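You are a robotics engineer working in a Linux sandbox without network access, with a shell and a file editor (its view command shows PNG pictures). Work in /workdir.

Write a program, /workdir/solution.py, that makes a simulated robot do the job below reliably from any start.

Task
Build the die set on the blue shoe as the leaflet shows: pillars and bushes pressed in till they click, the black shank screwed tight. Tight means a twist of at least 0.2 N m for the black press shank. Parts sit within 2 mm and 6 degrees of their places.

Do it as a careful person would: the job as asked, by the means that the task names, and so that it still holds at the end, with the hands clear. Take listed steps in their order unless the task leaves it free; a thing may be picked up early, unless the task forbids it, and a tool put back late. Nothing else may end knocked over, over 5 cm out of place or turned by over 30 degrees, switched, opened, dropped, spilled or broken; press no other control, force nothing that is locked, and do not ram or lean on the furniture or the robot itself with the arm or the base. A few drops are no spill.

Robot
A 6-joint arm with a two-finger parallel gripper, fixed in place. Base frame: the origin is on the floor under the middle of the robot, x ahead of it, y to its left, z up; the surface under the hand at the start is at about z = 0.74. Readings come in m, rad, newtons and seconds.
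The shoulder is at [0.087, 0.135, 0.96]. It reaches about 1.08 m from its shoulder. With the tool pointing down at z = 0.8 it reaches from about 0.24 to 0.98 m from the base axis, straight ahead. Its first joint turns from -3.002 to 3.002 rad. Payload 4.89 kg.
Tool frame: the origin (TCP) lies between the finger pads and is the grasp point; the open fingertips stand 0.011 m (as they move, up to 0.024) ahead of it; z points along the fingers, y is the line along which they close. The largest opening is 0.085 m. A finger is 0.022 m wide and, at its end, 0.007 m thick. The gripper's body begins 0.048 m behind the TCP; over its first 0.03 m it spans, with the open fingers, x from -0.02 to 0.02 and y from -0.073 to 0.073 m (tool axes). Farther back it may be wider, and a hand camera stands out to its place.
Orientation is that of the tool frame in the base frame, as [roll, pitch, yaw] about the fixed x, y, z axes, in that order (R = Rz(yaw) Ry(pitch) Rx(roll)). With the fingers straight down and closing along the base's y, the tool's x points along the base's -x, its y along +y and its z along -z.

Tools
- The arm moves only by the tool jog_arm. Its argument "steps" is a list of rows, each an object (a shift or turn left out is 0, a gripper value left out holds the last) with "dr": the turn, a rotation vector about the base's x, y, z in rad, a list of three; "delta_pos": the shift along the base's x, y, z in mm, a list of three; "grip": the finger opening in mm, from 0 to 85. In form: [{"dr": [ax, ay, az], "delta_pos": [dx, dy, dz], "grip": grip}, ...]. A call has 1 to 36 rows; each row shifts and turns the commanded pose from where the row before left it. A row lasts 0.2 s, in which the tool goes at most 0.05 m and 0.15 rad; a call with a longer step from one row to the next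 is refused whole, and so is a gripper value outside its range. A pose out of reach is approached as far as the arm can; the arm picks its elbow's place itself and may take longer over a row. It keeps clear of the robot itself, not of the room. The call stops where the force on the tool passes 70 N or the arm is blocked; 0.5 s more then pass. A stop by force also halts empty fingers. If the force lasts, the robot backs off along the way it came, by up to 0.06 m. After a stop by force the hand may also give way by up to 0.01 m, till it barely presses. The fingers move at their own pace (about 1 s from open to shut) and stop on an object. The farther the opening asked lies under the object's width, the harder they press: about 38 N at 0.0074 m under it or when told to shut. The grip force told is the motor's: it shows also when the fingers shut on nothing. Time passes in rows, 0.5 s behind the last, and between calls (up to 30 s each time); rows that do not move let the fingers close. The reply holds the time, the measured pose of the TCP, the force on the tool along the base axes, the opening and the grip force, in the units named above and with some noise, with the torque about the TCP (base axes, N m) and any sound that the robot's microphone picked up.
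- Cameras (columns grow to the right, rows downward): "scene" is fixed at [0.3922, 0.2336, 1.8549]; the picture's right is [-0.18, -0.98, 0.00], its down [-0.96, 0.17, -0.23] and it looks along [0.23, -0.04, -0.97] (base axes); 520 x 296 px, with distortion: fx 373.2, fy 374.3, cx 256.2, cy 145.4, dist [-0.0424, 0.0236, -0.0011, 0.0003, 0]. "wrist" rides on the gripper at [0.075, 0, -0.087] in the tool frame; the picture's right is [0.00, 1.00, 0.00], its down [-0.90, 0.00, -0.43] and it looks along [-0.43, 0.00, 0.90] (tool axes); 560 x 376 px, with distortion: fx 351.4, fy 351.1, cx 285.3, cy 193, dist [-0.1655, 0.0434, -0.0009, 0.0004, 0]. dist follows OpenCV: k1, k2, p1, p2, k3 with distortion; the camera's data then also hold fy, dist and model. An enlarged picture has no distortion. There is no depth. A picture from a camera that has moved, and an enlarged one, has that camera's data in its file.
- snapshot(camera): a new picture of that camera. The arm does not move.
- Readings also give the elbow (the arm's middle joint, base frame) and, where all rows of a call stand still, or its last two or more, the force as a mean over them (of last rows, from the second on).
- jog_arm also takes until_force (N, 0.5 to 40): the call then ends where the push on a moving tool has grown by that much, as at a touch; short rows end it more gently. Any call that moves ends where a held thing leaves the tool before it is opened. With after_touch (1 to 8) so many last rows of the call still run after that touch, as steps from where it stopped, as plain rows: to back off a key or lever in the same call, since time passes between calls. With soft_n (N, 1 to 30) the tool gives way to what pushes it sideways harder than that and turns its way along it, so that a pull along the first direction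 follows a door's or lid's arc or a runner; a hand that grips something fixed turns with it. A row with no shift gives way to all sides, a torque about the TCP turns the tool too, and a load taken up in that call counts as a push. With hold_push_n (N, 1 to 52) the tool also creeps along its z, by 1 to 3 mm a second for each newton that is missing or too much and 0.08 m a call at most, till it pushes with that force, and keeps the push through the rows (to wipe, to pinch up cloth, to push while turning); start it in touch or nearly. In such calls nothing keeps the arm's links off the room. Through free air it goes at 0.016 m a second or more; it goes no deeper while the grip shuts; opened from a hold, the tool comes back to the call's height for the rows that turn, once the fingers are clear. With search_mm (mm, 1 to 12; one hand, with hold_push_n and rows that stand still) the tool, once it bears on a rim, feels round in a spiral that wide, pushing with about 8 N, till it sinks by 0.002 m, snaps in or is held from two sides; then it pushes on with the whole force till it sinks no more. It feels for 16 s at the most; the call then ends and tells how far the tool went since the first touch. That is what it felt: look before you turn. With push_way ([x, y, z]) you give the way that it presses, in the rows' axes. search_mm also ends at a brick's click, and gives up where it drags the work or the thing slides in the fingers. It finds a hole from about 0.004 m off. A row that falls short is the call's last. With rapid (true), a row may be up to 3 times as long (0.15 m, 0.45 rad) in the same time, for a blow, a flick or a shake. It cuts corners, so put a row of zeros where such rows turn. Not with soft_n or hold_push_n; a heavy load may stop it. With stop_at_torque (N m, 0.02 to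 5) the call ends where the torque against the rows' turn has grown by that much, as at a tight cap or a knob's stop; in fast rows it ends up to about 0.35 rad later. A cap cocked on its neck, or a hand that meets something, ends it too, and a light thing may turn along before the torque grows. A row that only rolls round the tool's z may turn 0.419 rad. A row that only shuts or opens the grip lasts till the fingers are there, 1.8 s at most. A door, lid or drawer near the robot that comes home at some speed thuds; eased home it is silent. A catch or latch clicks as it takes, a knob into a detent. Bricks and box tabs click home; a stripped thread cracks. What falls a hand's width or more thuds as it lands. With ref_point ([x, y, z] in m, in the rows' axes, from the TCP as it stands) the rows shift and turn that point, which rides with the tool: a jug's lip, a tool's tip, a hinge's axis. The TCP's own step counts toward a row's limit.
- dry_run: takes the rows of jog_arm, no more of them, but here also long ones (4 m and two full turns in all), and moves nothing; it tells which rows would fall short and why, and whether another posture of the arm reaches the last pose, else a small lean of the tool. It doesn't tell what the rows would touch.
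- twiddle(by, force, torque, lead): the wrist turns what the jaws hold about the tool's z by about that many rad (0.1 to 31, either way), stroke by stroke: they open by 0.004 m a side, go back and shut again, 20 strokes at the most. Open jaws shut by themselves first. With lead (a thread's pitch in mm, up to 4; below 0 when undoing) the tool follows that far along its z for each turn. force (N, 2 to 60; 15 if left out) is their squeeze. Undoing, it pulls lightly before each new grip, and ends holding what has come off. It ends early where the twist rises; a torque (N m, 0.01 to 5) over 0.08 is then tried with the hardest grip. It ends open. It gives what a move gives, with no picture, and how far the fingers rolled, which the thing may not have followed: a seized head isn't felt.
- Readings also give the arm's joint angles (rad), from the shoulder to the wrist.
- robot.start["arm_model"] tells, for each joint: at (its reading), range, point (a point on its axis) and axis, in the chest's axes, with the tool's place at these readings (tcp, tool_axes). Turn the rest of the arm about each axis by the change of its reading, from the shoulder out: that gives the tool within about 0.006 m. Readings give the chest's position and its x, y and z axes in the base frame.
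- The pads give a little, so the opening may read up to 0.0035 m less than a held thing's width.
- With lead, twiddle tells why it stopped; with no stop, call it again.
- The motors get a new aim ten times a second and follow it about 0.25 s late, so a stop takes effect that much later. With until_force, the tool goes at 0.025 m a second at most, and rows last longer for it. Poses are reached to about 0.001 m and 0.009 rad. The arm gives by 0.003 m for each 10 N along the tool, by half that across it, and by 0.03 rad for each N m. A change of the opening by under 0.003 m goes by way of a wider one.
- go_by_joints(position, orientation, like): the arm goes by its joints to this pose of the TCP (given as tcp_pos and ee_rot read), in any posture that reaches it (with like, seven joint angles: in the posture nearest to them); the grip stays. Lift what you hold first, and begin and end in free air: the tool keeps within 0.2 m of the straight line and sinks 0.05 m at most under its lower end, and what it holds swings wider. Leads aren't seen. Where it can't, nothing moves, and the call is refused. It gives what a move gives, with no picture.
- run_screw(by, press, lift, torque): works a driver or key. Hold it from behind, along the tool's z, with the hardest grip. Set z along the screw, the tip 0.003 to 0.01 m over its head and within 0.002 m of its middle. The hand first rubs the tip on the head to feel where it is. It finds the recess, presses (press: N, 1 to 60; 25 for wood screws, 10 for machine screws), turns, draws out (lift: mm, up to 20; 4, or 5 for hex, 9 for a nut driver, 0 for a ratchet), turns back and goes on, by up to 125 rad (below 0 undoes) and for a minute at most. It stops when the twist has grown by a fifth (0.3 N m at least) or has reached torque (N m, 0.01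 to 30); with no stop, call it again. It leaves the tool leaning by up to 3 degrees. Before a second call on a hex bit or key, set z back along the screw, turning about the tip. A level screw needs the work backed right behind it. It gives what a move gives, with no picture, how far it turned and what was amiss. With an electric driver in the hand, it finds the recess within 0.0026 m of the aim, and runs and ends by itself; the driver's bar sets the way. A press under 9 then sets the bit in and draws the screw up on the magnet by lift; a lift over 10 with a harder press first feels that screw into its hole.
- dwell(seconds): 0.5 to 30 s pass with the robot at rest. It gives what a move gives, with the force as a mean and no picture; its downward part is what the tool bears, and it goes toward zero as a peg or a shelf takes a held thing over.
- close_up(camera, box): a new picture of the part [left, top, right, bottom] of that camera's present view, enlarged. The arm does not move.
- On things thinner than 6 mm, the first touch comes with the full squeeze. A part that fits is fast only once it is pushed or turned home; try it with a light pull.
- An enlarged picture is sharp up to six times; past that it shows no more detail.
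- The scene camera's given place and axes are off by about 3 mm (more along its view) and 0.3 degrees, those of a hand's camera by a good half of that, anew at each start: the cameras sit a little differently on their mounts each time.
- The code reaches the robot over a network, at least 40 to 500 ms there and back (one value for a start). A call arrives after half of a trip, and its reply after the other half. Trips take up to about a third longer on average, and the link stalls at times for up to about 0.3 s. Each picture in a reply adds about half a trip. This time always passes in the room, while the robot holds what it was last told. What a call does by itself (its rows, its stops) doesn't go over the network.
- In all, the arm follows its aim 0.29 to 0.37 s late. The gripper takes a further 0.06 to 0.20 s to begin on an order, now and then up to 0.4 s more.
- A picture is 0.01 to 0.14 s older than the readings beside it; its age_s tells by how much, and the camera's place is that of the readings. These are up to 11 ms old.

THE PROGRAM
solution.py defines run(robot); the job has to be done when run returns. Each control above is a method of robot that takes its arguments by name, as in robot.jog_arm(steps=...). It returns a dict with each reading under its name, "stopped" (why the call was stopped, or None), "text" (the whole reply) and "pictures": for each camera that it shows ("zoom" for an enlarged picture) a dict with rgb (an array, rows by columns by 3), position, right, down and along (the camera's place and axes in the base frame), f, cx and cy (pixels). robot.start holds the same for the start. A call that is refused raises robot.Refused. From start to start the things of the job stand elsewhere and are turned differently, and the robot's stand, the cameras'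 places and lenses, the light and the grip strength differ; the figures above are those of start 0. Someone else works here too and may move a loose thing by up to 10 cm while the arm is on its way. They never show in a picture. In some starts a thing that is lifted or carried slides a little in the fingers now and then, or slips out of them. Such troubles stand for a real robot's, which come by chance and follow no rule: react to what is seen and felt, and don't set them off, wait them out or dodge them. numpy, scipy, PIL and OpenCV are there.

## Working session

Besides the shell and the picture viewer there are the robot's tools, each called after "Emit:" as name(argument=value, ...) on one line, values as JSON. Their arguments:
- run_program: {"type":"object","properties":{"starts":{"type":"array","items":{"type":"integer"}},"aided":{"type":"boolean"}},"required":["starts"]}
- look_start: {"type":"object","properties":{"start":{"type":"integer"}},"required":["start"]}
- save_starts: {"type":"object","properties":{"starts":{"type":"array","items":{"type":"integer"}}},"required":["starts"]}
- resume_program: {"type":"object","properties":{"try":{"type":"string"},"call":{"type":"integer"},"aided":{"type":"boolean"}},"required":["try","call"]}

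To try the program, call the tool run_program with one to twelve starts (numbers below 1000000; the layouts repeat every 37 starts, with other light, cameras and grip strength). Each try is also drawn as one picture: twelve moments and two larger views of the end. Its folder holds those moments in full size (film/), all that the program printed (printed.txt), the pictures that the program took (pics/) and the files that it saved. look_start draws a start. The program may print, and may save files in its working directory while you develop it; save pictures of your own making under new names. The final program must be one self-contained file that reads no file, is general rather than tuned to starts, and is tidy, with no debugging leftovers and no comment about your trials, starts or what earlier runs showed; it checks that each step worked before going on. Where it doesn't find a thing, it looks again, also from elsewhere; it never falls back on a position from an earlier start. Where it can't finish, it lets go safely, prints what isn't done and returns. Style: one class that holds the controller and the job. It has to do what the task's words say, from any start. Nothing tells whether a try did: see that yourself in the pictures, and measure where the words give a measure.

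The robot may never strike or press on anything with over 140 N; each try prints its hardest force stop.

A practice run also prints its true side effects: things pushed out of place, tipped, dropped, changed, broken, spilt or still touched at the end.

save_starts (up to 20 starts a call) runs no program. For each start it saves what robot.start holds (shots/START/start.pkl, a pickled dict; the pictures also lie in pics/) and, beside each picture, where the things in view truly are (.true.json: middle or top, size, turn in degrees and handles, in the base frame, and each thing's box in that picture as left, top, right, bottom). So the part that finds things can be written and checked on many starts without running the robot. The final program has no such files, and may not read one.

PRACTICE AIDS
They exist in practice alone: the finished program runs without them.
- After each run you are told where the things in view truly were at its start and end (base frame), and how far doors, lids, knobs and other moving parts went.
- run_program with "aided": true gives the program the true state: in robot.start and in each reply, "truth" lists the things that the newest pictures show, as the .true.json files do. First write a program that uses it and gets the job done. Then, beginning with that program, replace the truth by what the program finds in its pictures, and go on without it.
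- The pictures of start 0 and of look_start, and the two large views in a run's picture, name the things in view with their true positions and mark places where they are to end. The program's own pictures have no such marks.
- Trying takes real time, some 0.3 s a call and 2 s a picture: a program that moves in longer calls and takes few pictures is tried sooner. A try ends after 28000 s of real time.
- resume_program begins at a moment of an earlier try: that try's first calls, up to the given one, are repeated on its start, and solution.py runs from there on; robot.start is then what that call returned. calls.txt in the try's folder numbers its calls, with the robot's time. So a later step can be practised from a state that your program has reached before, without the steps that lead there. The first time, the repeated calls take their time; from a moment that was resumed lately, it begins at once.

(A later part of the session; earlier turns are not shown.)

```bash
cd /workdir && cat src/e_survey.py
```

```text
    # ---------------------------------------------------------------- finding

    def flatten(self, view):
        """A view as it falls on the bench: its colours, its edges as double-angle vectors, and where it shows."""
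        camera = self.camera(view)
        eye, size = camera[:3, 3], 520
        corner = (eye + camera[:3, 2] * (TABLE - eye[2]) / camera[2, 2])[:2] - size / 2 * CELL
        points = np.dstack([*(np.indices((size, size)) * CELL + corner[:, None, None]), np.full((size, size), TABLE)])
        pixels, coarse = self.project(view, points).astype(np.float32), points[2::4, 2::4].reshape(-1, 3)

        def covered(bodies, grow):
            return np.kron(hidden(bodies, coarse, eye, grow).reshape(size // 4, -1), np.ones((4, 4), bool))
        shown = ((pixels > 2) & (pixels < view.size - 3)).all(2) & ~covered(view.fingers + view.load, 2.5 * MM)
        image = cv2.remap(view.image, pixels, None, cv2.INTER_LINEAR, borderMode=cv2.BORDER_REPLICATE)
        strength, angle = thin_edges(image, 0.6)
        field = 2 * cv2.GaussianBlur(np.dstack([np.cos(2 * angle), np.sin(2 * angle)]) * strength[..., None], (0, 0), 0.8)
        field *= shown[..., None] / np.maximum(np.linalg.norm(field, axis=2, keepdims=True), 1)
        return Record(eye=eye, corner=corner, shown=shown, covered=covered, busy=thin_edges(image, 0.9)[0] > 0.7,
                      layers=np.dstack([field, shown]).astype(np.float32))

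    def stack(self, flats, height, corner=CORNER, cells=CELLS):
        """The sum of flattened views over cells of the bench, each brought up to a height."""
        total = 0
        for flat in flats:
            scale = (flat.eye[2] - TABLE) / (flat.eye[2] - TABLE - height)
            x, y = (flat.eye[:2] + scale * (corner - flat.eye[:2]) - flat.corner) / CELL
            total = total + cv2.warpAffine(flat.layers, np.array([[scale, 0, y], [0, scale, x]]), cells[::-1],
                                           flags=cv2.INTER_LINEAR | cv2.WARP_INVERSE_MAP)
        return total

    def map_clutter(self, flats):
        """Heights over the bench up to which something that is not a known part may stand."""
        def disc(diameter):
            return cv2.getStructuringElement(cv2.MORPH_ELLIPSE, (int(diameter / CELL) | 1,) * 2)
        carvers = []
        for flat in flats:
            busy = flat.busy & flat.shown & ~flat.covered(self.bodies(self.resting()), 7 * MM)
            busy = cv2.dilate(cv2.morphologyEx(busy.astype(np.uint8), cv2.MORPH_CLOSE, disc(0.05)), disc(0.005))
            layers = np.dstack([flat.shown & (busy == 0), flat.shown]).astype(np.float32)
            carvers.append(Record(eye=flat.eye, corner=flat.corner, layers=layers))
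        heights, standing = np.zeros(CELLS), self.stack(carvers, 0.0)[..., 1] > 0.5
        for height in np.arange(0.0075, 0.27, 0.015):
            bare, shown = np.moveaxis(self.stack(carvers, height), 2, 0)
            standing &= bare <= 0.3 * shown
            heights += 0.015 * standing
        heights = cv2.morphologyEx(heights, cv2.MORPH_OPEN, disc(0.011))
        # A plain wall shows no edges, so one is assumed a little to the left of everything that was found.
        wall = max([0.42] + [self.frame_of(part)[1, 3] for part in self.resting()]) + 0.06
        heights[:, int((wall - CORNER[1]) / CELL):] = 1.0
        self.clutter = cv2.dilate(heights, disc(0.016))

    def is_fixture(self, point):
        """Whether a point lies in clutter that was there while all parts were accounted for."""
        return self.fixtures is not None and self.fixtures[cells_of(point)]

    def plan_view(self, part, rest):
        """Points and tangents of the edges that a part and all that is seated on it show from straight above."""
        eye, found = UP * 5, []
        members = [(member.kind, rest @ self.offset_of(member, part)) for member in self.family(part)]
        for kind, frame in members:
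            points, tangents = edges(kind, apply(inverse(frame), eye), CELL, False)
            points, tangents = apply(frame, points), tangents @ frame[:3, :3].T
            others = [(other, solids(name)) for name, other in members if other is not frame]
            shown = (np.abs(tangents[:, 2]) < 0.7) & ~hidden(others, points, eye, -0.3 * MM)
            found.append((points[shown], tangents[shown]))
        return tuple(np.vstack(column) for column in zip(*found))

    def candidates(self, flats, part, rest, floor, support, count):
        """The frames in which a part that rests in this way, on the support if any, fits the edges best."""
        rest = laid(part.kind, rest)
        points, tangents = self.plan_view(part, rest)
        levels = np.round((points[:, 2] + floor) / (2 * MM)) * 2 * MM
        if abs(rest[2, 2]) < 0.99:
            levels[:] = np.median(levels)
        reach = np.hypot(points[:, 0], points[:, 1]).max()
        half, corner, cells = int(reach / CELL) + 2, CORNER, CELLS
        if support is not None:
            cells = (2 * (int(radius_of(support.kind) / CELL) + half),) * 2
            corner = self.frame_of(support)[:2, 3] - np.multiply(cells, CELL / 2)
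        fields = {level: self.stack(flats, level, corner, cells) for level in np.unique(levels)}
        fields = {level: total[..., :2] / (total[..., 2:] + 0.7) for level, total in fields.items()}
        best, yaws = np.zeros(cells, np.float32), np.zeros(cells)
        for yaw in headings(part.kind, rest, 2.5 * CELL / reach):
            spots = np.rint(apply(upright(0, 0, 0, yaw), points)[:, :2] / CELL).astype(int) + half
            angles = -2 * (yaw + np.arctan2(tangents[:, 1], tangents[:, 0]))
            vectors, score = np.c_[np.cos(angles), np.sin(angles)] / len(points), 0
            for level, field in fields.items():
                kernel = np.zeros((2 * half + 1, 2 * half + 1, 2), np.float32)
                np.add.at(kernel, tuple(spots[levels == level].T), vectors[levels == level])
                score = score + np.pad(cv2.matchTemplate(field, kernel, cv2.TM_CCORR), half)
            yaws[score > best] = yaw
            best = np.maximum(best, score)
        found = []
        while len(found) < count and best.max() > 0.16:
            cell = np.unravel_index(best.argmax(), cells)
            spot = corner + np.multiply(cell, CELL)
            cv2.circle(best, (int(cell[1]), int(cell[0])), int(max(0.008, reach / 3) / CELL), 0, -1)
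            frame = upright(*spot, TABLE + floor, yaws[cell]) @ rest
            below = np.array([[*spot, self.frame_of(support)[2, 3] + MM]]) if support else None
            if self.vacant(part, frame) and (not support or distance_to(self.bodies([support]), below) < 6 * MM):
                found.append(frame)
        return found

    def vacant(self, part, frame):
        """Whether the upper core of a shape in this frame stays out of the parts already found."""
        points = apply(frame, skin_of(part.kind) * (0.7, 0.7, 0.8) + 0.1 * UP * height_of(part.kind))
        points = points[points[:, 2] >= np.percentile(points[:, 2], 70)]
        return distance_to(self.bodies(self.resting()), points).min() > -0.5 * MM

    def confirm(self, views, part, frame):
        """Fits a part near a frame in the views that show it best; gives the quality and the frame."""
        part.frame = frame
        sights = self.sights(views, part, [part])
        counts = np.array([len(self.outline(sight, frame).local) for sight in sights])
        views = [views[k] for k in np.argsort(-counts)[:4] if counts[k] >= max(12, counts.max() / 2)]
        sights, place, part.frame = self.sights(views, part), self.slider(part, frame), None
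        turns = part.kind in PLATES or abs(frame[2, 2]) < 0.99
        values, quality = self.polish(sights, place, np.zeros(4), (2 * MM, 2 * MM, 1e-6, 0.05 if turns else 1e-6), (3, 2, 1.2))
        doubts = sum(kind == part.kind and np.linalg.norm(spot - frame[:3, 3]) < 6 * MM for kind, spot in self.doubted)
        return quality - 0.08 * ((len(views) < 2) + doubts + 2 * self.is_fixture(frame[:3, 3])), place(values)

    def floors(self, kind, plates):
        """The heights over the bench at which a kind may stand on, or in, each of the plates."""
        return [(self.frame_of(plate)[2, 3] + height_of(plate.kind) - TABLE - depth, plate) for plate in plates
                for depth in [0.0] + [18 * MM] * (plate.kind in STANDS and kind in RACKED) + [9.5 * MM] * (kind == 'shank')]

    def identify(self, views, flats, parts):
        """Looks for the parts whose places aren't known, as they usually stand: upright on the bench or in a stand."""
        options, stands = [], [part for part in self.resting() if part.kind in STANDS]
        for kind, part in {part.kind: part for part in parts if part.frame is None}.items():
            for floor, stand in [(0.0, None)] + [(10 * MM, stand) for stand in stands if kind in RACKED]:
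                options += [(*self.confirm(views, part, frame), kind)
                            for frame in self.candidates(flats, part, np.eye(3), floor, stand, 2 if kind in PLATES else 5)]
        for quality, frame, kind in sorted(options, key=lambda option: -option[0]):
            part = next((part for part in parts if part.kind == kind and part.frame is None), None)
            self.note('  found' if part and quality > 0.5 else '  other', kind, frame[:3, 3] / MM, quality, quiet=quality < 0.42 or not self.vacant(Record(kind=kind), frame) or not part)  #D
            if part is not None and quality > 0.5 and self.vacant(part, frame):
                part.frame = frame

    def leads(self, views, flats, part):
        """Spots at which a missing part may be, the likeliest first: blobs that nothing explains, rough matches
        in any rest on the bench or on a plate, and the surroundings of where it went missing."""
        kind, found = part.kind, []
        fresh = (self.clutter > 0) & (True if self.fixtures is None else ~self.fixtures)
        _, _, stats, centres = cv2.connectedComponentsWithStats(fresh.astype(np.uint8))
        for (*_, width, length, area), centre in zip(stats[1:], centres[1:]):
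            misfit = abs(np.log(max(width, length) * CELL / (2 * reach_of(kind) + 0.015)))
            found += [(0.62 - 0.3 * misfit, CORNER + centre[::-1] * CELL)] * (area > 60)
        plates = [other for other in self.resting() if other.kind in PLATES]
        for rest, (floor, plate) in product(rests(kind), [(0.0, None)] + self.floors(kind, plates) * (kind not in PLATES)):
            for frame in self.candidates(flats, part, rest, floor, plate, 1 if plate else 4):
                quality, frame = self.confirm(views, part, frame)
                found.append((quality, middle_of(kind, frame)[:2]))
        if part.last is not None:
            found += [(0.3, part.last[:2] + offset) for offset in product(0.035 * np.arange(-2, 3), repeat=2)]
            found = [(rank - np.linalg.norm(spot - part.last[:2]), spot) for rank, spot in found]
        spots = []
        for rank, spot in sorted(found, key=lambda lead: -lead[0]):
            if np.hypot(*spot) < 1.1 and all(np.linalg.norm(spot - other) > 0.015 for other in spots):
                spots.append(spot)
                self.note('  lead', spot / MM, rank, quiet=len(spots) > 5)  #D
        return spots

    def examine(self, part, spot):
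        """Looks at a spot from two sides and fits a missing part there, as it may rest or lean.
        Tells whether it is there."""
        kind, reach, views = part.kind, reach_of(part.kind), []
        plates = [other for other in self.resting() if other.kind in PLATES and distance_to(
            self.bodies([other]), np.array([[*spot[:2], self.frame_of(other)[2, 3]]])) < 0.02]
        floors = {0.0} | {round(floor, 4) for floor, _ in self.floors(kind, plates)}
        area = np.vstack([ring(*spot[:2], TABLE + floor + MM, reach + 0.015, 0.01)[0] for floor in (0, max(floors))])
        for _ in range(2):
            self.go_to_see(area, unlike=self.aim if views else None)
            views.append(self.look(area))
            self.mark_known(views[-1])
        sights = self.sights(views, part)
        open_sights = [Record(**{**vars(sight), 'others': []}) for sight in sights]
        slack = 0.8 * MM + reach / 50
        step, fits = 2.5 * slack / reach, [(0.42, None)]
        for give, rotations in ((1e-6, rests(kind)), (2 * MM, leanings(kind, step))):
            rough = []
            for floor, rotation in product(floors, rotations):
                for yaw in headings(kind, rotation, step):
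                    place = self.slider(part, laid(kind, rotation, spot, TABLE + floor, yaw))
                    values, score = self.search(open_sights, place, np.zeros(2), [(0.022, 1.5 * slack)] * 2, slack)
                    rough.append((score, place(values)))
            rough = (frame for _, frame in sorted(rough, key=lambda fit: -fit[0]) if self.vacant(part, frame))
            for frame in islice(rough, 8):
                place, spread = self.slider(part, frame), np.array([2 * MM, 2 * MM, give, 2 * MM, give, give])
                spread[3:] /= reach
                values, quality = self.polish(sights, place, np.zeros(6), spread, (6, 5, 4, 3, 2, 1.5, 1))
                shown, whole = (sum(len(self.outline(sight, place(values) @ sight.offset).local) for sight in group)
                                for group in (sights, open_sights))
                fits.append((quality * min(1, 2 * shown / max(whole, 1)) - 20 * give, place(values)))
            quality, part.frame = max(fits, key=lambda fit: fit[0])
            best = max(fits[1:], key=lambda fit: fit[0], default=(0, np.eye(4)))  #D
            self.note('examine', kind, spot[:2] / MM, 'lean' if give > MM else 'rest', best[0], middle_of(kind, best[1]) / MM, np.degrees(np.arccos(best[1][2, 2].round(6))), views=views * int(best[0] > 0.3), sights=sights, frame=best[1])  #D
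            if quality > 0.5:
                break
            part.frame = part.frame if give > MM else None
        return part.frame is not None

    def mark_known(self, view):
        """Marks the edges of the known parts in a view."""
        view.known = np.zeros(view.size[::-1], np.uint8)
        for part in self.resting():
            for pixel in self.outline(self.sights([view], part, [part])[0], self.frame_of(part)).pixels:
                cv2.circle(view.known, pixel.round().astype(int).tolist(), 4, 1, -1)

    def tour(self):
        """Pictures of the whole bench; each tour takes them from other places than the one before."""
        odd, views = self.surveys % 2, []
        self.surveys += 1
        across = np.linspace(-0.47, 0.27, 5) if odd else np.linspace(-0.55, 0.33, 6)
        for row, (x, lean) in enumerate(((0.53, -0.05), (0.67, 0.05), (0.8, 0.2)) if odd else
                                        ((0.5, -0.15), (0.65, -0.1), (0.8, 0.0))):
            for y in across[::1 if row % 2 else -1]:
                spot = np.array([x, y]) * min(1, 0.86 / np.hypot(x, y))
                yaw = np.interp(y, (-0.55, -0.3, 0.1, 0.33), (-0.6, 0, 0, 1.0))
                tool = pose((*spot, TABLE + 0.28), tool_rotation(yaw, lean))
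                self.travel(tool, grip=None if self.held else 0)
                views.append(self.look())
        return views

    def survey(self, rounds):
        """Looks over the bench: checks the loose things that are known, finds the rest and maps the clutter.
        The more rounds have failed, the more leads it follows."""
        views, shoe = self.tour(), self.parts[0]
        loose = [part for part in self.parts if part.carrier is None and part is not self.held]
        if not self.calibrated:
            flats = [self.flatten(view) for view in views]
            self.identify(views, flats, [shoe])
            self.map_clutter(flats)
            if shoe.frame is not None:
                self.calibrate(shoe)
            if not self.calibrated:
                shoe.frame = None
                return
        for part in loose:
            known = part.frame
            if known is not None:
                quality, frame = self.confirm(views, part, known)
                moved = np.linalg.norm(frame[:3, 3] - known[:3, 3]) > 1.5 * MM
                part.frame = frame if moved else known
                if quality < 0.35:
                    self.lose(part)
                self.note('  lost', part.kind, quality, quiet=quality >= 0.35)  #D
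        flats = [self.flatten(view) for view in views]
        self.identify(views, flats, [part for part in loose if part.kind in PLATES])
        self.identify(views, flats, [part for part in loose if part.kind not in PLATES])
        self.map_clutter(flats)
        self.draw_map()  #D
        if self.fixtures is None and not self.missing():
            self.fixtures = cv2.dilate(self.clutter, np.ones((9, 9))) > 0
        for part in self.missing():
            for spot in self.leads(views, flats, part)[:3 + 3 * rounds]:
                with suppress(Setback):
                    if self.examine(part, spot):
                        self.map_clutter(flats)
                        break

    def take_stock(self):
        """Looks for all missing parts: first where they went missing, then all over the bench."""
        for part in self.missing():
            if part.last is not None:
                with suppress(Setback):
                    self.examine(part, part.last)
        for rounds in range(3):
            if self.missing():
                self.survey(rounds)
        for part in self.missing():
            part.last = None

    def find(self, kind, loose=True):
        """The nearest part of a kind, after looking for it again if need be."""
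        for again in (False, True):
            if again:
                self.take_stock()
            known = [part for part in self.resting() if part.kind == kind and (part.carrier is None or not loose)]
            if known:
                return min(known, key=lambda part: np.linalg.norm(self.frame_of(part)[:2, 3]))
        raise Impasse(f'no {kind} is to be seen')

    def locate(self, part, handy=None):
        """Measures a loose part from close by, from another side if need be."""
        unlike = None
        for _ in range(2):
            self.go_to_see(self.top_edges(part), handy, unlike)
            frame, quality = self.measure(part, [self.look(self.points_of(part))], 7 * MM)
            if quality > 0.38:
                # The shoe's place is known from several sides, so a small difference is the single view's.
                corners = apply(frame, skin_of(part.kind)) - apply(part.frame, skin_of(part.kind))
                if part.kind != 'shoe' or np.abs(corners).max() > 0.8 * MM:
                    part.frame = frame
                return
            unlike = self.aim
        self.doubted.append((part.kind, part.frame[:3, 3]))
        self.lose(part)
        raise Setback(f'the {part.kind} is not where it was seen')

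    def expect(self, part):
        """A last look before the hand closes in: a part that shows well enough has to be where it was measured."""
        view, frame = self.look(self.points_of(part)), self.frame_of(part)
        sights = self.sights([view], part)
        quality = self.polish(sights, self.slider(part, frame), np.zeros(4), (MM, MM, MM, 0.01), (6, 4, 3, 2, 1.5, 1))[1]
        shown = sum(len(self.outline(sight, frame @ sight.offset).local) for sight in sights)
        self.note('expect', part.kind, quality, shown, views=[view], sights=sights, frame=frame, quiet=quality > 0.45)  #D
        if shown > 60 and quality < 0.22:
            raise Setback(f'the {part.kind} has been moved')
```

```bash
cd /workdir && sed -n 1,290p src/f_job.py
```

```text
    # ---------------------------------------------------------------- handling

    def approach_cost(self, tool, opening, target=None):
        """The hazard of coming to a pose along the fingers."""
        worst = 0
        for distance in (0, 0.04, 0.08):
            if worst < BLOCKED:
                worst = max(worst, self.hazard(backed(tool, distance), opening, target=target))
        return worst

    def plan_grasp(self, part, purpose):
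        """The best way to take hold of a part; purpose gives the cost of having it in the fingers like that."""
        kind, step, frame = part.kind, STEPS[part.kind], self.frame_of(part)
        standing, options = kind in PLATES or frame[2, 2] > 0.99, []
        frames = [frame] + [frame @ pose(UP * height_of(kind), turn((0, np.pi, 0)))] * (kind in REVERSIBLE and not standing)
        for frame, spin in product(frames, (0, np.pi) if kind in PLATES else np.arange(24) * np.pi / 12):
            based = frame @ upright(0, 0, 0, spin)
            for pitch in np.arange(-26, 27) * 0.1 if abs(based[2, 1]) < (0.5 if kind in PLATES else 0.14) else ():
                axes = based[:3, :3] @ tool_rotation(0, pitch)
                if tilt_of(axes) > 0.87:
                    continue
                cost = 3 * (pitch ** 2 + tilt_of(axes) ** 2) + 0.04 * angle_between(axes, self.aim)
                for more, hold in holds(kind, pitch, None if standing else axes[2, ::2]):
                    tool = based @ inverse(in_fingers(kind, *hold))
                    if lowest_tip(tool, step.width) > TABLE + 1.5 * MM:
                        options += [(cost + more + 0.1 * (14 - play),
                                     Record(tool=tool, hold=hold, frame=based, opening=step.width + play * MM))
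                                    for play in (14, 8, 5)]
        costs = {}

        def surcharge(grasp):
            cost = self.approach_cost(grasp.tool, grasp.opening, part)
            if cost >= BLOCKED or not self.posture(raised(grasp.tool, 0.03)).reached:
                return BLOCKED
            key = tuple(grasp.hold.round(4))
            if key not in costs:
                costs[key] = purpose(in_fingers(kind, *grasp.hold))
            return cost + costs[key] + sum(np.linalg.norm(tool[:3, 3] - grasp.tool[:3, 3]) < 6 * MM
                                           and angle_between(tool, grasp.tool) < 0.4 for tool in self.fumbled)
        grasp, cost = cheapest(options, surcharge)
        self.note('grasp', kind, cost, grasp and grasp.hold / MM, grasp and grasp.opening / MM, quiet=cost < 0.5)  #D
        return grasp

    def pick(self, part, purpose=lambda frame: 0.0):
        """Takes a part and lifts it clear. Tells whether there was a way to take hold of it."""
        kind, step = part.kind, STEPS[part.kind]
        height = height_of(kind) - step.hold
        grasp = self.plan_grasp(part, purpose)
        self.locate(part, grasp and backed(grasp.tool, height + 0.07))
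        grasp = self.plan_grasp(part, purpose)
        if grasp is None:
            return False
        self.travel(backed(grasp.tool, height + 0.04), grip=grasp.opening)
        self.glide(backed(grasp.tool, height + 0.012), step=0.015)
        part.frame = grasp.frame
        self.expect(part)
        self.fumbled.append(grasp.tool)
        if self.glide(grasp.tool, step=0.005, until_force=10):
            self.settle(grasp.tool, within=0.7 * MM)
            self.set_grip(0)
        self.say('gripped')  #D
        if abs(self.opening - step.width) > 3.5 * MM or self.grip_force < 10:
            self.set_grip(grasp.opening)
            raise Setback(f'the fingers did not close on the {kind}')
        self.fumbled.pop()
        view = self.look(self.points_of(part), 4 * MM)
        frame, measured = self.measure(part, [view], 2 * MM)
        local = inverse(self.tool) @ (frame if measured > 0.48 else grasp.frame)
        x, _, z = apply(local, UP * step.hold)
        part.hold = np.array([x, z, np.arctan2(-local[0, 2], -local[2, 2])])
        self.held, part.frame, part.misses = part, in_fingers(kind, *part.hold), 0
        part.seen, quality = self.fit_hold(view, part.hold)
        self.note('ref', (part.seen - part.hold) / MM, measured, quality, 'hold', part.hold / MM)  #D
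        if quality > measured + 0.2:
            part.hold, part.frame = part.seen, in_fingers(kind, *part.seen)
        self.lift_clear()
        self.check_hold()
        return True

    def lift_clear(self):
        """Lifts the held part straight up till it is free of whatever it stood in or round."""
        rise = next((rise for rise in np.arange(0.024, 0.12, 0.008)
                     if self.hazard(raised(self.aim, rise), self.opening, loaded=True) < BLOCKED), 0.024)
        self.glide(raised(self.aim, rise + 0.008), step=0.008)

    def fit_hold(self, view, hold, freedom=1.0, spans=()):
        """Fits the held part's place between the pads to a picture, after searches over the spans if any."""
        sights = self.sights([view], self.held)

        def place(values):
            return self.tool @ pose((0, values[3], 0)) @ in_fingers(self.held.kind, *values[:3])
        values = np.r_[hold, 0.0]
        for span in spans:
            ranges = [(span / 2, span / 10), (span, span / 10), (25 * span, 3 * span), (0, 1)]
            values = self.search(sights, place, values, ranges, span / 14)[0]
        spread = np.r_[np.multiply((0.7 * MM, 3 * MM, 0.03), freedom), 0.3 * MM]
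        values, quality = self.polish(sights, place, values, spread, (4, 3, 2, 1.5, 1) if freedom == 1 else (1.5, 1))
        return values[:3], quality

    def check_grip(self):
        part = self.held
        if part and abs(self.opening - STEPS[part.kind].width) > 3.5 * MM:
            self.lose(part)
            raise Setback(f'the {part.kind} has slipped out of the fingers')

    def check_hold(self):
        """Makes sure that the part is still in the fingers, and follows it if it has slid."""
        self.check_grip()
        part = self.held
        view = self.look(self.points_of(part))
        unmoved = self.fit_hold(view, part.seen, freedom=0.03)[1]
        seen, quality = self.fit_hold(view, part.seen)
        if quality < 0.6:
            farther = self.fit_hold(view, part.seen, spans=(14 * MM, 4 * MM))
            seen, quality = farther if farther[1] > quality + 0.08 else (seen, quality)
        slid = quality > max(0.38, unmoved + 0.15) and (np.abs(seen - part.seen) > (0.5 * MM, 0.8 * MM, 0.03)).any()
        self.note('SLID' if slid else 'hold', part.kind, (seen - part.seen) / MM, unmoved, quality, views=[view], sights=self.sights([view], part), frame=self.tool @ in_fingers(part.kind, *seen), quiet=not slid and unmoved > 0.45)  #D
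        if slid:
            part.hold, part.seen = part.hold + seen - part.seen, seen
            part.frame = in_fingers(part.kind, *part.hold)

    def let_go(self, opening, frame, carrier=None):
        """Takes the load off the held part, opens and backs away; the part is then taken to be in this frame."""
        if np.linalg.norm(self.force) > 4:
            self.glide(self.tool)
        self.set_grip(opening)
        part, self.held = self.held, None
        part.frame, part.carrier = frame, carrier
        self.withdraw(height_of(part.kind) - STEPS[part.kind].hold + 0.03)

    def withdraw(self, distance):
        self.glide(backed(self.aim, 0.01), backed(self.aim, distance), step=0.02)

    def free_spots(self, kind):
        """Places within easy reach where a part would stand well apart from everything else."""
        spots = np.array([(x, y, TABLE + 5 * MM) for x, y in product(np.arange(self.front, 0.85, 0.02), np.arange(-0.5, 0.5, 0.02))
                          if 0.55 < np.hypot(x, y) < 0.85])
        gaps = cv2.distanceTransform((self.clutter == 0).astype(np.uint8), cv2.DIST_L2, 5) * CELL
        gaps = np.minimum(gaps[cells_of(spots)], distance_to(self.bodies(self.resting()), spots)) - radius_of(kind)
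        costs = 30 * np.maximum(0.07 - gaps, 0) + np.linalg.norm(spots - self.tool[:3, 3], axis=1)
        return [(costs[k], spots[k]) for k in np.argsort(costs)[:12] if gaps[k] > 5 * MM]

    def set_down(self):
        """Puts the held part on a free spot, upright if the hand can turn it that far."""
        part, options = self.held, []
        opening = STEPS[part.kind].width + 14 * MM
        for (cost, spot), rest, spin, yaw in product(self.free_spots(part.kind), rests(part.kind), (0, np.pi),
                                                     np.arange(12) * np.pi / 6):
            frame = laid(part.kind, rest, spot, TABLE, yaw) @ upright(0, 0, 0, spin)
            tool = frame @ inverse(part.frame)
            if tilt_of(tool) < 1.12:
                options.append((cost + 6 * (1 - rest[2, 2]) + 0.05 * angle_between(tool, self.aim), frame))

        def setting(frame):
            tool = frame @ inverse(part.frame)
            return raised(tool, max(0.0, TABLE + MM - lowest_tip(tool, self.opening)))
        frame = cheapest(options, lambda frame: max(self.approach_cost(setting(frame), opening),
                                                    self.hazard(raised(setting(frame), 0.03), opening)))[0]
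        if frame is None:
            raise Setback(f'there is no free spot for the {part.kind}')
        self.travel(raised(setting(frame), 0.02))
        self.check_hold()
        near = raised(setting(frame), 4 * MM)
        self.glide(near, step=0.008)
        self.settle(near, part.frame[:3, 3], within=MM)
        self.glide(raised(self.aim, -12 * MM), step=0.001, until_force=2.5)
        self.check_grip()
        self.say('set down')  #D
        self.let_go(opening, frame)

    def touch_poses(self, point, opening):
        """Poses, with costs, in which the fingertips bear on a point from above."""
        options = []
        for yaw, lean in product(np.arange(12) * np.pi / 6, (0, 0.2, 0.4, 0.55, 0.7)):
            rotation = tool_rotation(yaw, lean)
            tool = pose(point - rotation @ (11 * MM * (lean > 0), 0, fingertip(opening)), rotation)
            options.append((6 * lean ** 2 + 0.04 * angle_between(tool, self.aim), tool))
        return options

    def touch(self, tool, opening, force, proud=0.0):
        """Comes down with the fingertips on something that may stand this proud of a pose, and presses on it."""
        self.travel(raised(tool, proud + 0.025), grip=opening)
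        self.glide(raised(tool, proud + 0.012), step=0.01)
        self.settle(raised(tool, proud + 0.012), within=0.7 * MM)
        self.glide(raised(self.aim, -proud - 0.016), step=0.004, until_force=4)
        for _ in range(4):
            self.push_down(force)
            if self.force[2] > force / 2:
                break

    def drag(self, part):
        """Slides a part that can't be gripped where it lies to a nearer and freer place, with a fingertip on it."""
        middle, points, options = middle_of(part.kind, part.frame), self.points_of(part) + 3 * MM * UP, []
        opening, force = (20 * MM, 14) if part.kind in PLATES else (0.0, 5)
        others = [other for other in self.resting() if self.root_of(other) is not part]
        line = middle + np.outer(np.arange(0, 0.06, 0.2 * MM), UP)
        crown = line[distance_to(self.bodies([part]), line) < 0][-1]
        least = min(distance_to(self.bodies(others), points).min(), 8 * MM) - MM
        for heading, distance in product(np.arange(16) * np.pi / 8, (0.04, 0.08, 0.12, 0.16)):
            way = np.array([np.cos(heading), np.sin(heading), 0])
            end = middle + distance * way
            swept = np.vstack([points + step * way for step in np.arange(0, distance + MM, 0.01)])
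            if distance_to(self.bodies(others), swept).min() > least and np.hypot(*end[:2]) < 0.95 and end[0] > self.front:
                cost = (40 * max(0.0, np.hypot(*end[:2]) - 0.9) + 4 * distance + self.crowding(swept, np.zeros(len(swept)), 1, [])
                        + 3 * self.crowding(points + distance * way, np.zeros(len(points)), 0.02, others))
                options += [(cost + more, (tool, distance * way)) for more, tool in self.touch_poses(crown + opening / 2 * way, opening)]

        def hazard(plan):
            tool, shift = plan
            return max(self.hazard(pose(share * shift + rise * UP) @ tool, opening, target=part)
                       for share, rise in ((0, 0.025), (0, 3 * MM), (0.5, 0), (1, 0)))
        plan = cheapest(options, hazard)[0]
        if plan is None:
            raise Setback(f'the {part.kind} can neither be gripped nor slid')
        self.touch(plan[0], opening, force)
        self.say('touch')  #D
        count = int(np.linalg.norm(plan[1]) / (6 * MM))
        self.jog([{'delta_pos': (plan[1] / count / MM).tolist()}] * count, hold_push_n=force, push_way=[0, 0, -1])
        self.say('dragged')  #D
        part.frame = pose(plan[1]) @ part.frame
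        self.glide(raised(self.tool, 0.04), step=0.02)
        self.lose(part)
        self.take_stock()

    def move_aside(self, part):
        if self.pick(part):
            self.set_down()
        else:
            self.drag(part)

    def neighbours(self, part, within):
        """The loose parts of the job that come within a distance of a part, the nearest first."""
        body = self.bodies([part])
        gaps = [(distance_to(body, self.points_of(other)).min(), other) for other in self.resting()
                if other.carrier is None and other.kind in STEPS and other is not self.root_of(part)]
        return [other for gap, other in sorted(gaps, key=lambda pair: pair[0]) if gap < within]

    def lying_on(self, part):
        """The loose parts that rest on a plate, or on what is seated on it."""
        return [other for member in self.family(part) if part.kind in PLATES for other in self.neighbours(member, 3 * MM)
                if self.points_of(other)[:, 2].max() > part.frame[2, 3] + height_of(part.kind)
                and (other.kind not in PLATES or other.frame[2, 3] > part.frame[2, 3] + 2 * MM)]

    def make_room(self, part):
        """Deals with a part that the fingers can't get at: takes its nearest neighbour away, or slides it."""
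        near = [other for other in self.neighbours(part, 0.03) if other.kind not in PLATES or part.kind not in PLATES]
        if near and np.hypot(*part.frame[:2, 3]) < 0.95 and self.pick(near[0]):
            self.set_down()
        else:
            self.drag(part)

    # ---------------------------------------------------------------- the job

    def plan_seat(self, kind, carrier, spot, in_hand):
        """How to seat a part that lies like this in the hand; None if it can't be seated so."""
        step, base, options = STEPS[kind], self.frame_of(carrier), []
        if kind == 'shank' and (in_hand[2, 2] > -0.997 or abs(in_hand[0, 3]) > 3 * MM):
            return None
        for spin, play in product((0, np.pi) if kind in PLATES else np.arange(24) * np.pi / 12, (14, 8)):
            slot = upright(*np.multiply(spot, MM), step.level, spin)
            tool = base @ slot @ inverse(in_hand)
            short = max(0.0, base[2, 3] + step.face + MM - lowest_tip(tool, step.width))
            if (tilt_of(tool) < 0.92 and short < step.entry - 3.5 * MM
                    and self.posture(raised(tool, step.entry + 0.025)).reached):
                twist = abs(wrap(yaw_of(tool) - np.pi - self.posture(tool).heading))
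                options.append((0.1 * (14 - play) + 30 * short + (twist if kind == 'shank' else 0.04 * angle_between(tool, self.aim)),
                                Record(slot=slot, short=short, tool=raised(tool, short), opening=step.width + play * MM)))
        return cheapest(options, lambda plan: max(self.approach_cost(plan.tool, plan.opening),
                                                  self.hazard(raised(plan.tool, 0.03), plan.opening)))[0]

    def take(self, kind, carrier, spot):
        """Gets a part of this kind into the fingers in such a way that it can be seated."""
        def seatable(in_hand):
            return self.plan_seat(kind, carrier, spot, in_hand) is not None
        for _ in range(8):
            if self.held and self.held.kind == kind and self.held.misses < 2 and seatable(self.held.frame):
                return
            if self.held:
                self.set_down()
            part = self.find(kind)
            hindrances = self.lying_on(self.root_of(carrier)) + self.lying_on(part)
            if any(other is part for other in hindrances) and all(other is part for other in hindrances):
                hindrances = []
            if hindrances:
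                self.move_aside(hindrances[0])
            elif not self.pick(part, lambda in_hand: 0 if seatable(in_hand) else 4):
                self.make_room(part)
        raise Setback(f'the {kind} cannot be taken in a way that lets it be seated')
```

```bash
cd /workdir && sed -n 290,530p src/f_job.py; cat src/y_debug.py src/z_tail.py; cat t9.py off.py lg ed.py
```

```text
    def offer(self, carrier, spot):
        """Brings the held part to just above its place. Gives the plan for seating it."""
        part, step = self.held, STEPS[self.held.kind]

        def plan_now():
            plan = self.plan_seat(part.kind, carrier, spot, part.frame)
            if plan is None:
                raise Setback(f'the {part.kind} cannot be seated as it lies in the fingers')
            return plan

        def above(rise):
            return raised(self.frame_of(carrier) @ plan.slot @ inverse(part.frame), step.entry + rise)
        plan = plan_now()
        self.locate(self.root_of(carrier), above(0.025))
        plan = plan_now()
        self.travel(above(0.02))
        in_hand = part.frame
        self.check_hold()
        if part.frame is not in_hand:
            plan = plan_now()
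            self.travel(above(0.02))
        self.expect(self.root_of(carrier))
        self.glide(above(3 * MM), step=0.008)
        self.settle(above(3 * MM), part.frame[:3, 3])
        self.note('slot', part.kind, (self.frame_of(carrier) @ plan.slot)[:3, 3] / MM, 'short', plan.short / MM)  #D
        self.say('above')  #D
        return plan

    def gap(self, carrier, plan):
        """How far the held part is above its seat."""
        self.check_grip()
        return self.frame_of(self.held)[2, 3] - (self.frame_of(carrier) @ plan.slot)[2, 3]

    def ease_in(self, carrier, plan, gap):
        """Lowers the held part to a gap in steps so short that it barely presses, giving way to what it meets."""
        self.jog([STILL] * 4)
        free = np.r_[self.force, self.moment[2]]
        for _ in range(45):
            if self.gap(carrier, plan) < gap:
                break
            *aside, push, twist = np.r_[self.force, self.moment[2]] - free
            shift = np.r_[np.clip(np.multiply(aside, 0.25), -0.4, 0.4) * (np.hypot(*aside) > 0.5),
                          np.interp(push, (0.7, 2.5, 5), (-0.6, -0.1, 0.3))] * MM
            yaw = np.clip(0.04 * twist, -0.005, 0.005) * (abs(twist) > 0.06)
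            self.note('  ease', self.frame_of(self.held)[:3, 3] / MM, np.r_[aside, push], twist, self.pops, quiet=abs(push) < 0.7 and np.hypot(*aside) < 0.5)  #D
            self.glide(pose(self.aim[:3, 3] + shift, turn(UP * yaw) @ self.aim[:3, :3]), rest=4)

    def sink(self, carrier, plan, allowed, force):
        """Lowers the held part into its place and pushes it on, feeling for the hole if it bears on a rim."""
        part, searches = self.held, 0
        for _ in range(5):
            self.glide(raised(self.aim, plan.short - self.gap(carrier, plan) - 3 * MM), step=0.004, until_force=force / 2)
            self.push_down(force)
            self.say('pushed')  #D
            if self.gap(carrier, plan) > allowed and self.force[2] > force / 3:
                self.push_down(force + 3, search_mm=3)
                self.say('searched')  #D
                searches += 1
            if self.gap(carrier, plan) <= allowed or searches and self.force[2] > force / 3:
                break
        self.check_hold()
        gap = self.gap(carrier, plan)
        if gap > allowed:
            part.misses += 1
            raise Setback(f'the {part.kind} stopped {gap / MM:.0f} mm above its seat')
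        return gap

    def seat(self, carrier, spot):
        """Puts the held part in its place."""
        part, step, clicks = self.held, STEPS[self.held.kind], self.clicks
        plan = self.offer(carrier, spot)
        if len(self.family(part)) > 1:
            self.ease_in(carrier, plan, step.entry - 6 * MM)
        gap = self.sink(carrier, plan, min(plan.short + 5 * MM, step.entry - 3 * MM), 14)
        self.let_go(plan.opening, plan.slot, carrier)
        self.press_home(part, gap, step.clicks and self.clicks == clicks)

    def press_home(self, part, gap, till_click):
        """Presses a part down by a gap, or till it clicks, and checks it. If it won't sit, it counts as loose again."""
        clicks = self.clicks
        for force in (18, 45):
            if gap > 1.5 * MM or till_click and self.clicks == clicks:
                gap = self.press(part, force, max(gap, 0.0))
        seen = self.see_gap(part, max(gap, 0.0) + 0.01)
        if seen is None or gap < -4 * MM:
            self.lose(part)
        elif seen > 3.5 * MM or gap > 1.8 * MM:
            part.frame, part.carrier = raised(self.frame_of(part), seen), None
        if part.carrier is None:
            raise Setback(f'the {part.kind} does not sit in its place')

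    def press(self, part, force, proud):
        """Presses on a part with the fingertips and tells how far it then stands above its seat."""
        opening = max(0.0, STEPS[part.kind].width - 10 * MM)
        top = apply(self.frame_of(part), UP * height_of(part.kind))
        tool = cheapest(self.touch_poses(top, opening), lambda tool: self.approach_cost(raised(tool, 4 * MM), opening))[0]
        if tool is None:
            return proud
        self.touch(tool, opening, force, proud)
        gap = self.tool[2, 3] - tool[2, 3]
        self.say('pressed %.1f' % (gap / MM))  #D
        self.glide(raised(self.tool, 0.06), step=0.02)
        return gap

    def see_gap(self, part, most, handy=None):
        """Looks how far a part stands above the place where it is taken to be; None if it isn't seen there."""
        frame, points, unlike = self.frame_of(part), self.points_of(part), None
        for _ in range(2):
            self.go_to_see(self.top_edges(part), backed(self.aim, 0.03) if handy is None else handy, unlike)
            sights = self.sights([self.look(np.vstack([points, points + most * UP]))], part)
            place, fits = self.slider(part, frame), []
            for rise in np.arange(3 * MM, most + 3 * MM, 8 * MM):
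                values = self.search(sights, place, rise * UP, [(0, 1), (0, 1), (4 * MM, 0.4 * MM)], 0.4 * MM)[0]
                fits.append(self.polish(sights, place, np.r_[values, 0, 0, 0], (0.3 * MM, 0.3 * MM, 2 * MM, 0.005, 0.003, 0.003)))
            values, quality = max(fits, key=lambda fit: fit[1])
            self.note('seated', part.kind, values / MM, quality, views=[sights[0].view], sights=sights, frame=place(values))  #D
            if quality > 0.38:
                return values[2]
            unlike = self.aim
        return None

    def twiddle(self, way, **options):
        """Turns the gripped shank in (way 1) or out (way -1) till the hand stops by itself, and tells why it did."""
        for _ in range(4):
            reply = self.read(self.robot.twiddle(by=31 * way, force=25, lead=PITCH_MM * way, **options))
            self.aim = self.tool
            self.say('twiddled')  #D
            if reply['stopped']:
                break
        return reply['stopped'] or ''

    def screw(self, carrier, spot):
        """Sets the held shank into its hole and turns it in till it is tight. If it binds early, takes it out again."""
        part, in_hand, plan = self.held, self.held.frame, self.offer(carrier, spot)
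        self.sink(carrier, plan, STEPS[part.kind].entry - 2 * MM, 8)
        tight = 'torque asked' in self.twiddle(1, torque=1.75 * TIGHT)
        self.held, part.frame, part.carrier, grip = None, plan.slot, carrier, self.aim
        self.try_twist()  #D
        self.withdraw(0.06)
        gap = self.see_gap(part, 8 * MM)
        if tight and gap is not None and gap < 2.2 * MM:
            return
        if gap is None:
            self.lose(part)
        else:
            self.travel(backed(grip, 0.05), grip=plan.opening)
            self.glide(grip, step=0.005, until_force=10)
            self.twiddle(-1)
            self.held, part.frame, part.carrier, part.misses = part, in_hand, None, 2
        raise Setback('the shank did not come tight on its seat')

    def open_places(self):
        """The kinds and spots of the parts that aren't seated yet, in the leaflet's order."""
        taken = [(part.kind, tuple(np.round(part.frame[:2, 3] / MM))) for part in self.parts if part.carrier]
        return [(kind, spot) for kind, step in STEPS.items() for spot in step.spots if (kind, spot) not in taken]

    def claim_stray(self, part):
        """Looks whether a part that went missing over one of its places has fallen into it."""
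        kind, step = part.kind, STEPS[part.kind]
        carriers = [other for other in self.resting() if other.kind == step.carrier]
        for carrier, spot in product(carriers, [spot for other, spot in self.open_places() if other == kind]):
            slot = upright(*np.multiply(spot, MM), step.level)
            if np.linalg.norm((self.frame_of(carrier) @ slot)[:2, 3] - part.last[:2]) < 0.015:
                part.frame, part.carrier = slot, carrier
                gap = self.see_gap(part, step.entry)
                if gap is None:
                    part.frame, part.carrier = None, None
                elif kind == 'shank' or self.open_places()[:1] and list(STEPS).index(self.open_places()[0][0]) < list(STEPS).index(kind):
                    part.frame, part.carrier = raised(self.frame_of(part), gap), None
                else:
                    self.press_home(part, gap + 2 * MM, step.clicks)
                return

    def mend(self):
        """Finds what has gone missing, and presses the clicking parts home again if one was heard to pop loose."""
        for part in self.missing():
            if part.last is not None and part.kind in STEPS and self.held is None:
                self.claim_stray(part)
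        if any(part.last is not None for part in self.missing()):
            self.take_stock()
        if self.pops and self.held is None:
            for part in reversed(self.resting()):
                if part.carrier and STEPS[part.kind].clicks:
                    self.locate(self.root_of(part))
                    self.press_home(part, 3 * MM, False)
            self.pops = 0

    def recover(self):
        """After a setback: notes whether the part is still in the hand, and backs away."""
        with suppress(Setback):
            self.check_grip()
        self.aim = self.tool
        if self.held:
            self.lift_clear()
        elif self.tool[2, 3] < TABLE + 0.18:
            self.withdraw(0.05)

    def build(self):
        """Works through the open places, and tries again after each setback."""
        self.take_stock()
        self.front = min([0.6] + [self.frame_of(part)[0, 3] + 0.02 for part in self.resting()])
        setbacks = Counter()
        while self.open_places() or self.pops:
            try:
                self.mend()
                for kind, spot in self.open_places()[:1]:
                    carrier = self.find(STEPS[kind].carrier, loose=False)
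                    self.sabotage(kind)  #D
                    self.take(kind, carrier, spot)
                    if (kind, spot) in self.open_places()[:1]:
                        (self.screw if kind == 'shank' else self.seat)(carrier, spot)
            except (Setback, self.robot.Refused) as setback:
                print(f'Setback: {setback}.')
                self.note('SETBACK', setback)  #D
                self.recover()
                setbacks[len(self.open_places())] += 1
                if max(setbacks.values()) > 10:
                    raise Impasse('too many setbacks') from setback

    def finish(self):
        """Puts down whatever is still held and takes the hand away."""
        try:
            if self.held:
                self.set_down()
            self.travel(self.home)
        except (Setback, self.robot.Refused) as setback:
            print(f'While clearing away: {setback}.')
            self.recover()

    def run(self):
        try:
            self.build()
            print('The die set is built.')
        except (Impasse, Setback, self.robot.Refused) as reason:
            print(f'Stopped: {reason}. Not done:', ', '.join(kind for kind, _ in self.open_places()))
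        self.finish()

    def say(self, tag):
        r = self.reply
        extra = [l for l in r['text'].split('\n') if not l.startswith(('clock', 'tcp_pos', 'ee_rot', 'force', 'mean force', 'moment', 'opening', 'grip_force', 'joint', 'elbow', 'chest'))]
        extra = [l.replace("the force on the tool changed by as much as was asked; the commanded pose now lies on the row's line, as far along as the tool got", 'TOUCH') for l in extra]
        pos = self.frame_of(self.held)[:3, 3] if self.held else self.tool[:3, 3]
        self.note(tag, pos / MM, self.force, r['moment'], 'open %.1f' % (r['opening'] / MM), r['grip_force'], *extra)

    def draw_map(self):
        im = cv2.applyColorMap((np.clip(self.clutter / 0.27, 0, 1) * 255).astype(np.uint8), cv2.COLORMAP_JET)
        im[self.clutter == 0] = 0
        for part in self.resting():
            for u, v in ((apply(self.frame_of(part), skin(solids(part.kind), 2 * MM))[:, :2] - CORNER) / CELL).astype(int):
                cv2.circle(im, (int(v), int(u)), 0, (255, 255, 255))
        cv2.imwrite(f'map{self.surveys}.png', im[::-1, ::-1])
        self.note('MISSING', [p.kind for p in self.parts if p.frame is None])

    def note(self, *words, views=(), sights=(), frame=None, quiet=False):
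        import time
        if quiet:
            return
        text = ' '.join(np.array2string(w, precision=1, suppress_small=True) if isinstance(w, np.ndarray) else f'{w:.2f}' if isinstance(w, float) else str(w) for w in words)
        names = []
        for view in views:
            self.drawn = getattr(self, 'drawn', 0) + 1
            im = np.ascontiguousarray((255 * (view.rgb[:, :, ::-1] / 255) ** 0.75).astype(np.uint8))
            for sight in sights:
                if sight.view is view:
                    for u, v in self.outline(sight, frame @ sight.offset).pixels:
                        im[int(round(v)), int(round(u))] = (0, 0, 255)
            cv2.putText(im, text[:70], (3, 368), 0, 0.45, (0, 255, 255), 1)
            cv2.imwrite(f'd{self.drawn:03d}.jpg', im, [cv2.IMWRITE_JPEG_QUALITY, 88])
            names.append(f'd{self.drawn:03d}')
        with open('log.txt', 'a') as f:
            f.write(f"{self.reply.get('clock', 0):6.1f} c{time.process_time():.0f} {text} {' '.join(names)}\n")

    def sabotage(self, kind):
        pass

    def try_twist(self):
        self.set_grip(0)
        for k in range(6):
            self.read(self.robot.jog_arm(steps=[{'dr': [0, 0, -0.008]}] + [STILL] * 2))
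            self.note('twist', np.degrees(yaw_of(self.tool)), self.reply['moment'], self.force, self.reply['text'].count('heard'))
            if abs(self.moment[2]) > 0.25:
                break
        self.aim = self.tool
        self.set_grip(0.039)


def run(robot):
    DieSetBuilder(robot).run()
# offline: identify on recorded surveys, then plan grasps
from off import *
import os,numpy as np
globals().update(build('a_head','b_models','c_geom','d_class','e_survey','f_job','y_debug'))
def setup(i):
    d=f'/workdir/runs/007_start{i}/'; D=json.load(open(d+'data.json'))
    os.chdir('/workdir'); b=DieSetBuilder(Fake(i)); b.opening=0.085
    b.mount_error=np.load(f'v/mount{i}.npy') if os.path.exists(f'v/mount{i}.npy') else np.zeros(6)
    views=[]
    for f,T in zip(sorted(glob.glob(d+'pics/*wrist.png'))[1:15],D['tools'][:14]):
        b.tool=np.array(T); views.append(b.view_of(load(f)))
    b.tour=lambda:views; b.calibrated=True; b.surveys=i
    os.chdir('/workdir/v')
    return b,D['truth']
if __name__=='__main__':
  for i in map(int,sys.argv[1:]):
    b,truth=setup(i); t0=time.time(); b.note('=====',i); b.survey(); print(i,'survey %.0f s'%(time.time()-t0),'missing',[p.kind for p in b.parts if p.frame is None])
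    for p in b.resting():
        c=apply(p.frame,UP*height_of(p.kind)/2)
        e=min([np.linalg.norm(c-t['centre']) for t in truth if NAMES.get(t['name'])==p.kind]+[1])
        if e>0.003: print('  off',p.kind,c.round(3),'%.3f'%e)
    b.aim=b.home; out=[]
    for p in b.resting():
        if p.kind in STEPS:
            t0=time.time(); g=b.plan_grasp(p,lambda f:0)
            if g is None or abs(g.hold[2])>0.05 or time.time()-t0>1: out.append(f"{p.kind} {None if g is None else round(g.hold[2],1)} {time.time()-t0:.1f}s")
    print('  ',out)
import json,glob,pickle,sys,time
from dev import load
from mos import mos
def build(*names):
    src=''.join(open(f'/workdir/src/{n}.py').read() for n in names)
    g={}; exec(compile(src,'sol','exec'),g); return g
class Fake:
    def __init__(s,i): s.start=pickle.load(open(f'/workdir/shots/{i%37}/start.pkl','rb'))
NAMES={'blue die shoe': 'shoe', 'steel dowel': 'dowel', 'black die plate': 'die', 'brass stripper plate': 'stripper', 'aluminium top shoe': 'top', 'round die insert': 'insert', 'green die spring': 'spring', 'headed punch': 'punch', 'guide pillar': 'pillar', 'bronze guide bush': 'bush','black press shank':'shank','short beech block':'block','drilled beech block':'rack'}
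#!/bin/bash
cat runs/$1*/log.txt | sed 's/the force on the tool changed by as much as was asked; the commanded pose now lies on the row.s line, as far along as the tool got/TOUCH/' | cut -c1-${2:-200}
"""usage: from ed import sub; sub('f_job', old, new)"""
def sub(name, old, new, count=1):
    p = f'/workdir/src/{name}.py'
    s = open(p).read()
    assert s.count(old) >= 1, ('missing', name, old[:80])
    assert count != 1 or s.count(old) == 1, ('ambiguous', name, old[:80])
    open(p, 'w').write(s.replace(old, new))
def method(name, meth, new):
    """replace a whole method/function"""
    import re
    p = f'/workdir/src/{name}.py'
    s = open(p).read()
    m = re.search(r'^( *)def %s\(' % meth, s, re.M)
    assert m, meth
    ind = m.group(1)
    rest = s[m.end():]
    n = re.search(r'\n\n+(?= {0,%d}(def |@|# ---|class ))' % len(ind), rest)
    end = m.end() + (n.start() if n else len(rest.rstrip('\n')))
    new = new.strip('\n')
    if not new:
        s = s[:m.start()] + s[end:].lstrip('\n')
    else:
        s = s[:m.start()] + new + s[end:]
    open(p, 'w').write(s)
```

```bash
cd /workdir && sed -i 's/b.survey();/b.examine=lambda *a:False; b.survey(0);/' t9.py && nproc && time python3 t9.py 0 3 2>&1 | tail -30; tail -30 v/log.txt | cut -c1-150; ls runs
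```

```text
2
0 survey 16 s missing []
  off rack [0.801 0.405 0.754] 1.000
   ['spring 0.1 0.2s']
Traceback (most recent call last):
  File "/workdir/t9.py", line 17, in <module>
    b,truth=setup(i); t0=time.time(); b.note('=====',i); b.examine=lambda *a:False; b.survey(0); print(i,'survey %.0f s'%(time.time()-t0),'missing',[p.kind for p in b.parts if p.frame is None])
                                                                                    ~~~~~~~~^^^
  File "sol", line 1124, in survey
  File "sol", line 1016, in leads
TypeError: can't multiply sequence by non-int of type 'numpy.bool'
   0.0 c16   found dowel [810.5 383.6 750. ] 0.66 
   0.0 c16   found spring [443.9 497.6 740. ] 0.65 
   0.0 c16   found punch [471.8  41.3 740. ] 0.65 
   0.0 c16   found dowel [828.2 343.1 750. ] 0.65 
   0.0 c16   found punch [ 851.7 -153.9  740. ] 0.63 
   0.0 c16   found bush [ 830.2 -296.2  740. ] 0.62 
   0.0 c16   found bush [575.2  23.4 740. ] 0.62 
   0.0 c16   found insert [ 675.6 -210.   740. ] 0.61 
   0.0 c16   found spring [571.9 561.6 740. ] 0.60 
   0.0 c16   found insert [825.1 -78.3 740. ] 0.59 
   0.0 c19 MISSING [] 
   0.0 c20 ===== 3 
   0.0 c33   found shoe [664.8 125.6 740. ] 0.70 
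   0.0 c33   found rack [909.2 198.6 740. ] 0.69 
   0.0 c33   found block [ 742.6 -147.7  740. ] 0.63 
   0.0 c33   found top [658.9   8.7 740. ] 0.62 
   0.0 c33   found stripper [716.4 512.  740. ] 0.57 
   0.0 c33   found die [829.  501.9 740. ] 0.54 
   0.0 c36   found dowel [907.  174.5 750. ] 0.67 
   0.0 c36   found dowel [902.6 130.9 750. ] 0.65 
   0.0 c36   found pillar [915.8 266.  750. ] 0.65 
   0.0 c36   found spring [653.2 278.6 740. ] 0.64 
   0.0 c36   found spring [564.2 335.4 740. ] 0.63 
   0.0 c36   found punch [733.7 219.7 740. ] 0.60 
   0.0 c36   found bush [ 974.8 -100.4  740. ] 0.57 
   0.0 c36   found insert [591.8 -80.2 740. ] 0.56 
   0.0 c36   found punch [780.3  29.4 740. ] 0.55 
   0.0 c36   found insert [ 778.4 -291.3  740. ] 0.53 
   0.0 c36   found bush [873.5  -5.  740. ] 0.53 
   0.0 c39 MISSING ['pillar', 'shank'] 
002_start7
003_start7
004_start0
005_start11
006_start0
007_start0
007_start10
007_start12
007_start13
007_start14
007_start15
007_start2
007_start3
007_start5
007_start6
008_start0
008_start5
009_start0
009_start5
010_start0
010_start5
010_start6
010_start8
real	0m35.664s
user	0m38.230s
sys	0m0.724s
```

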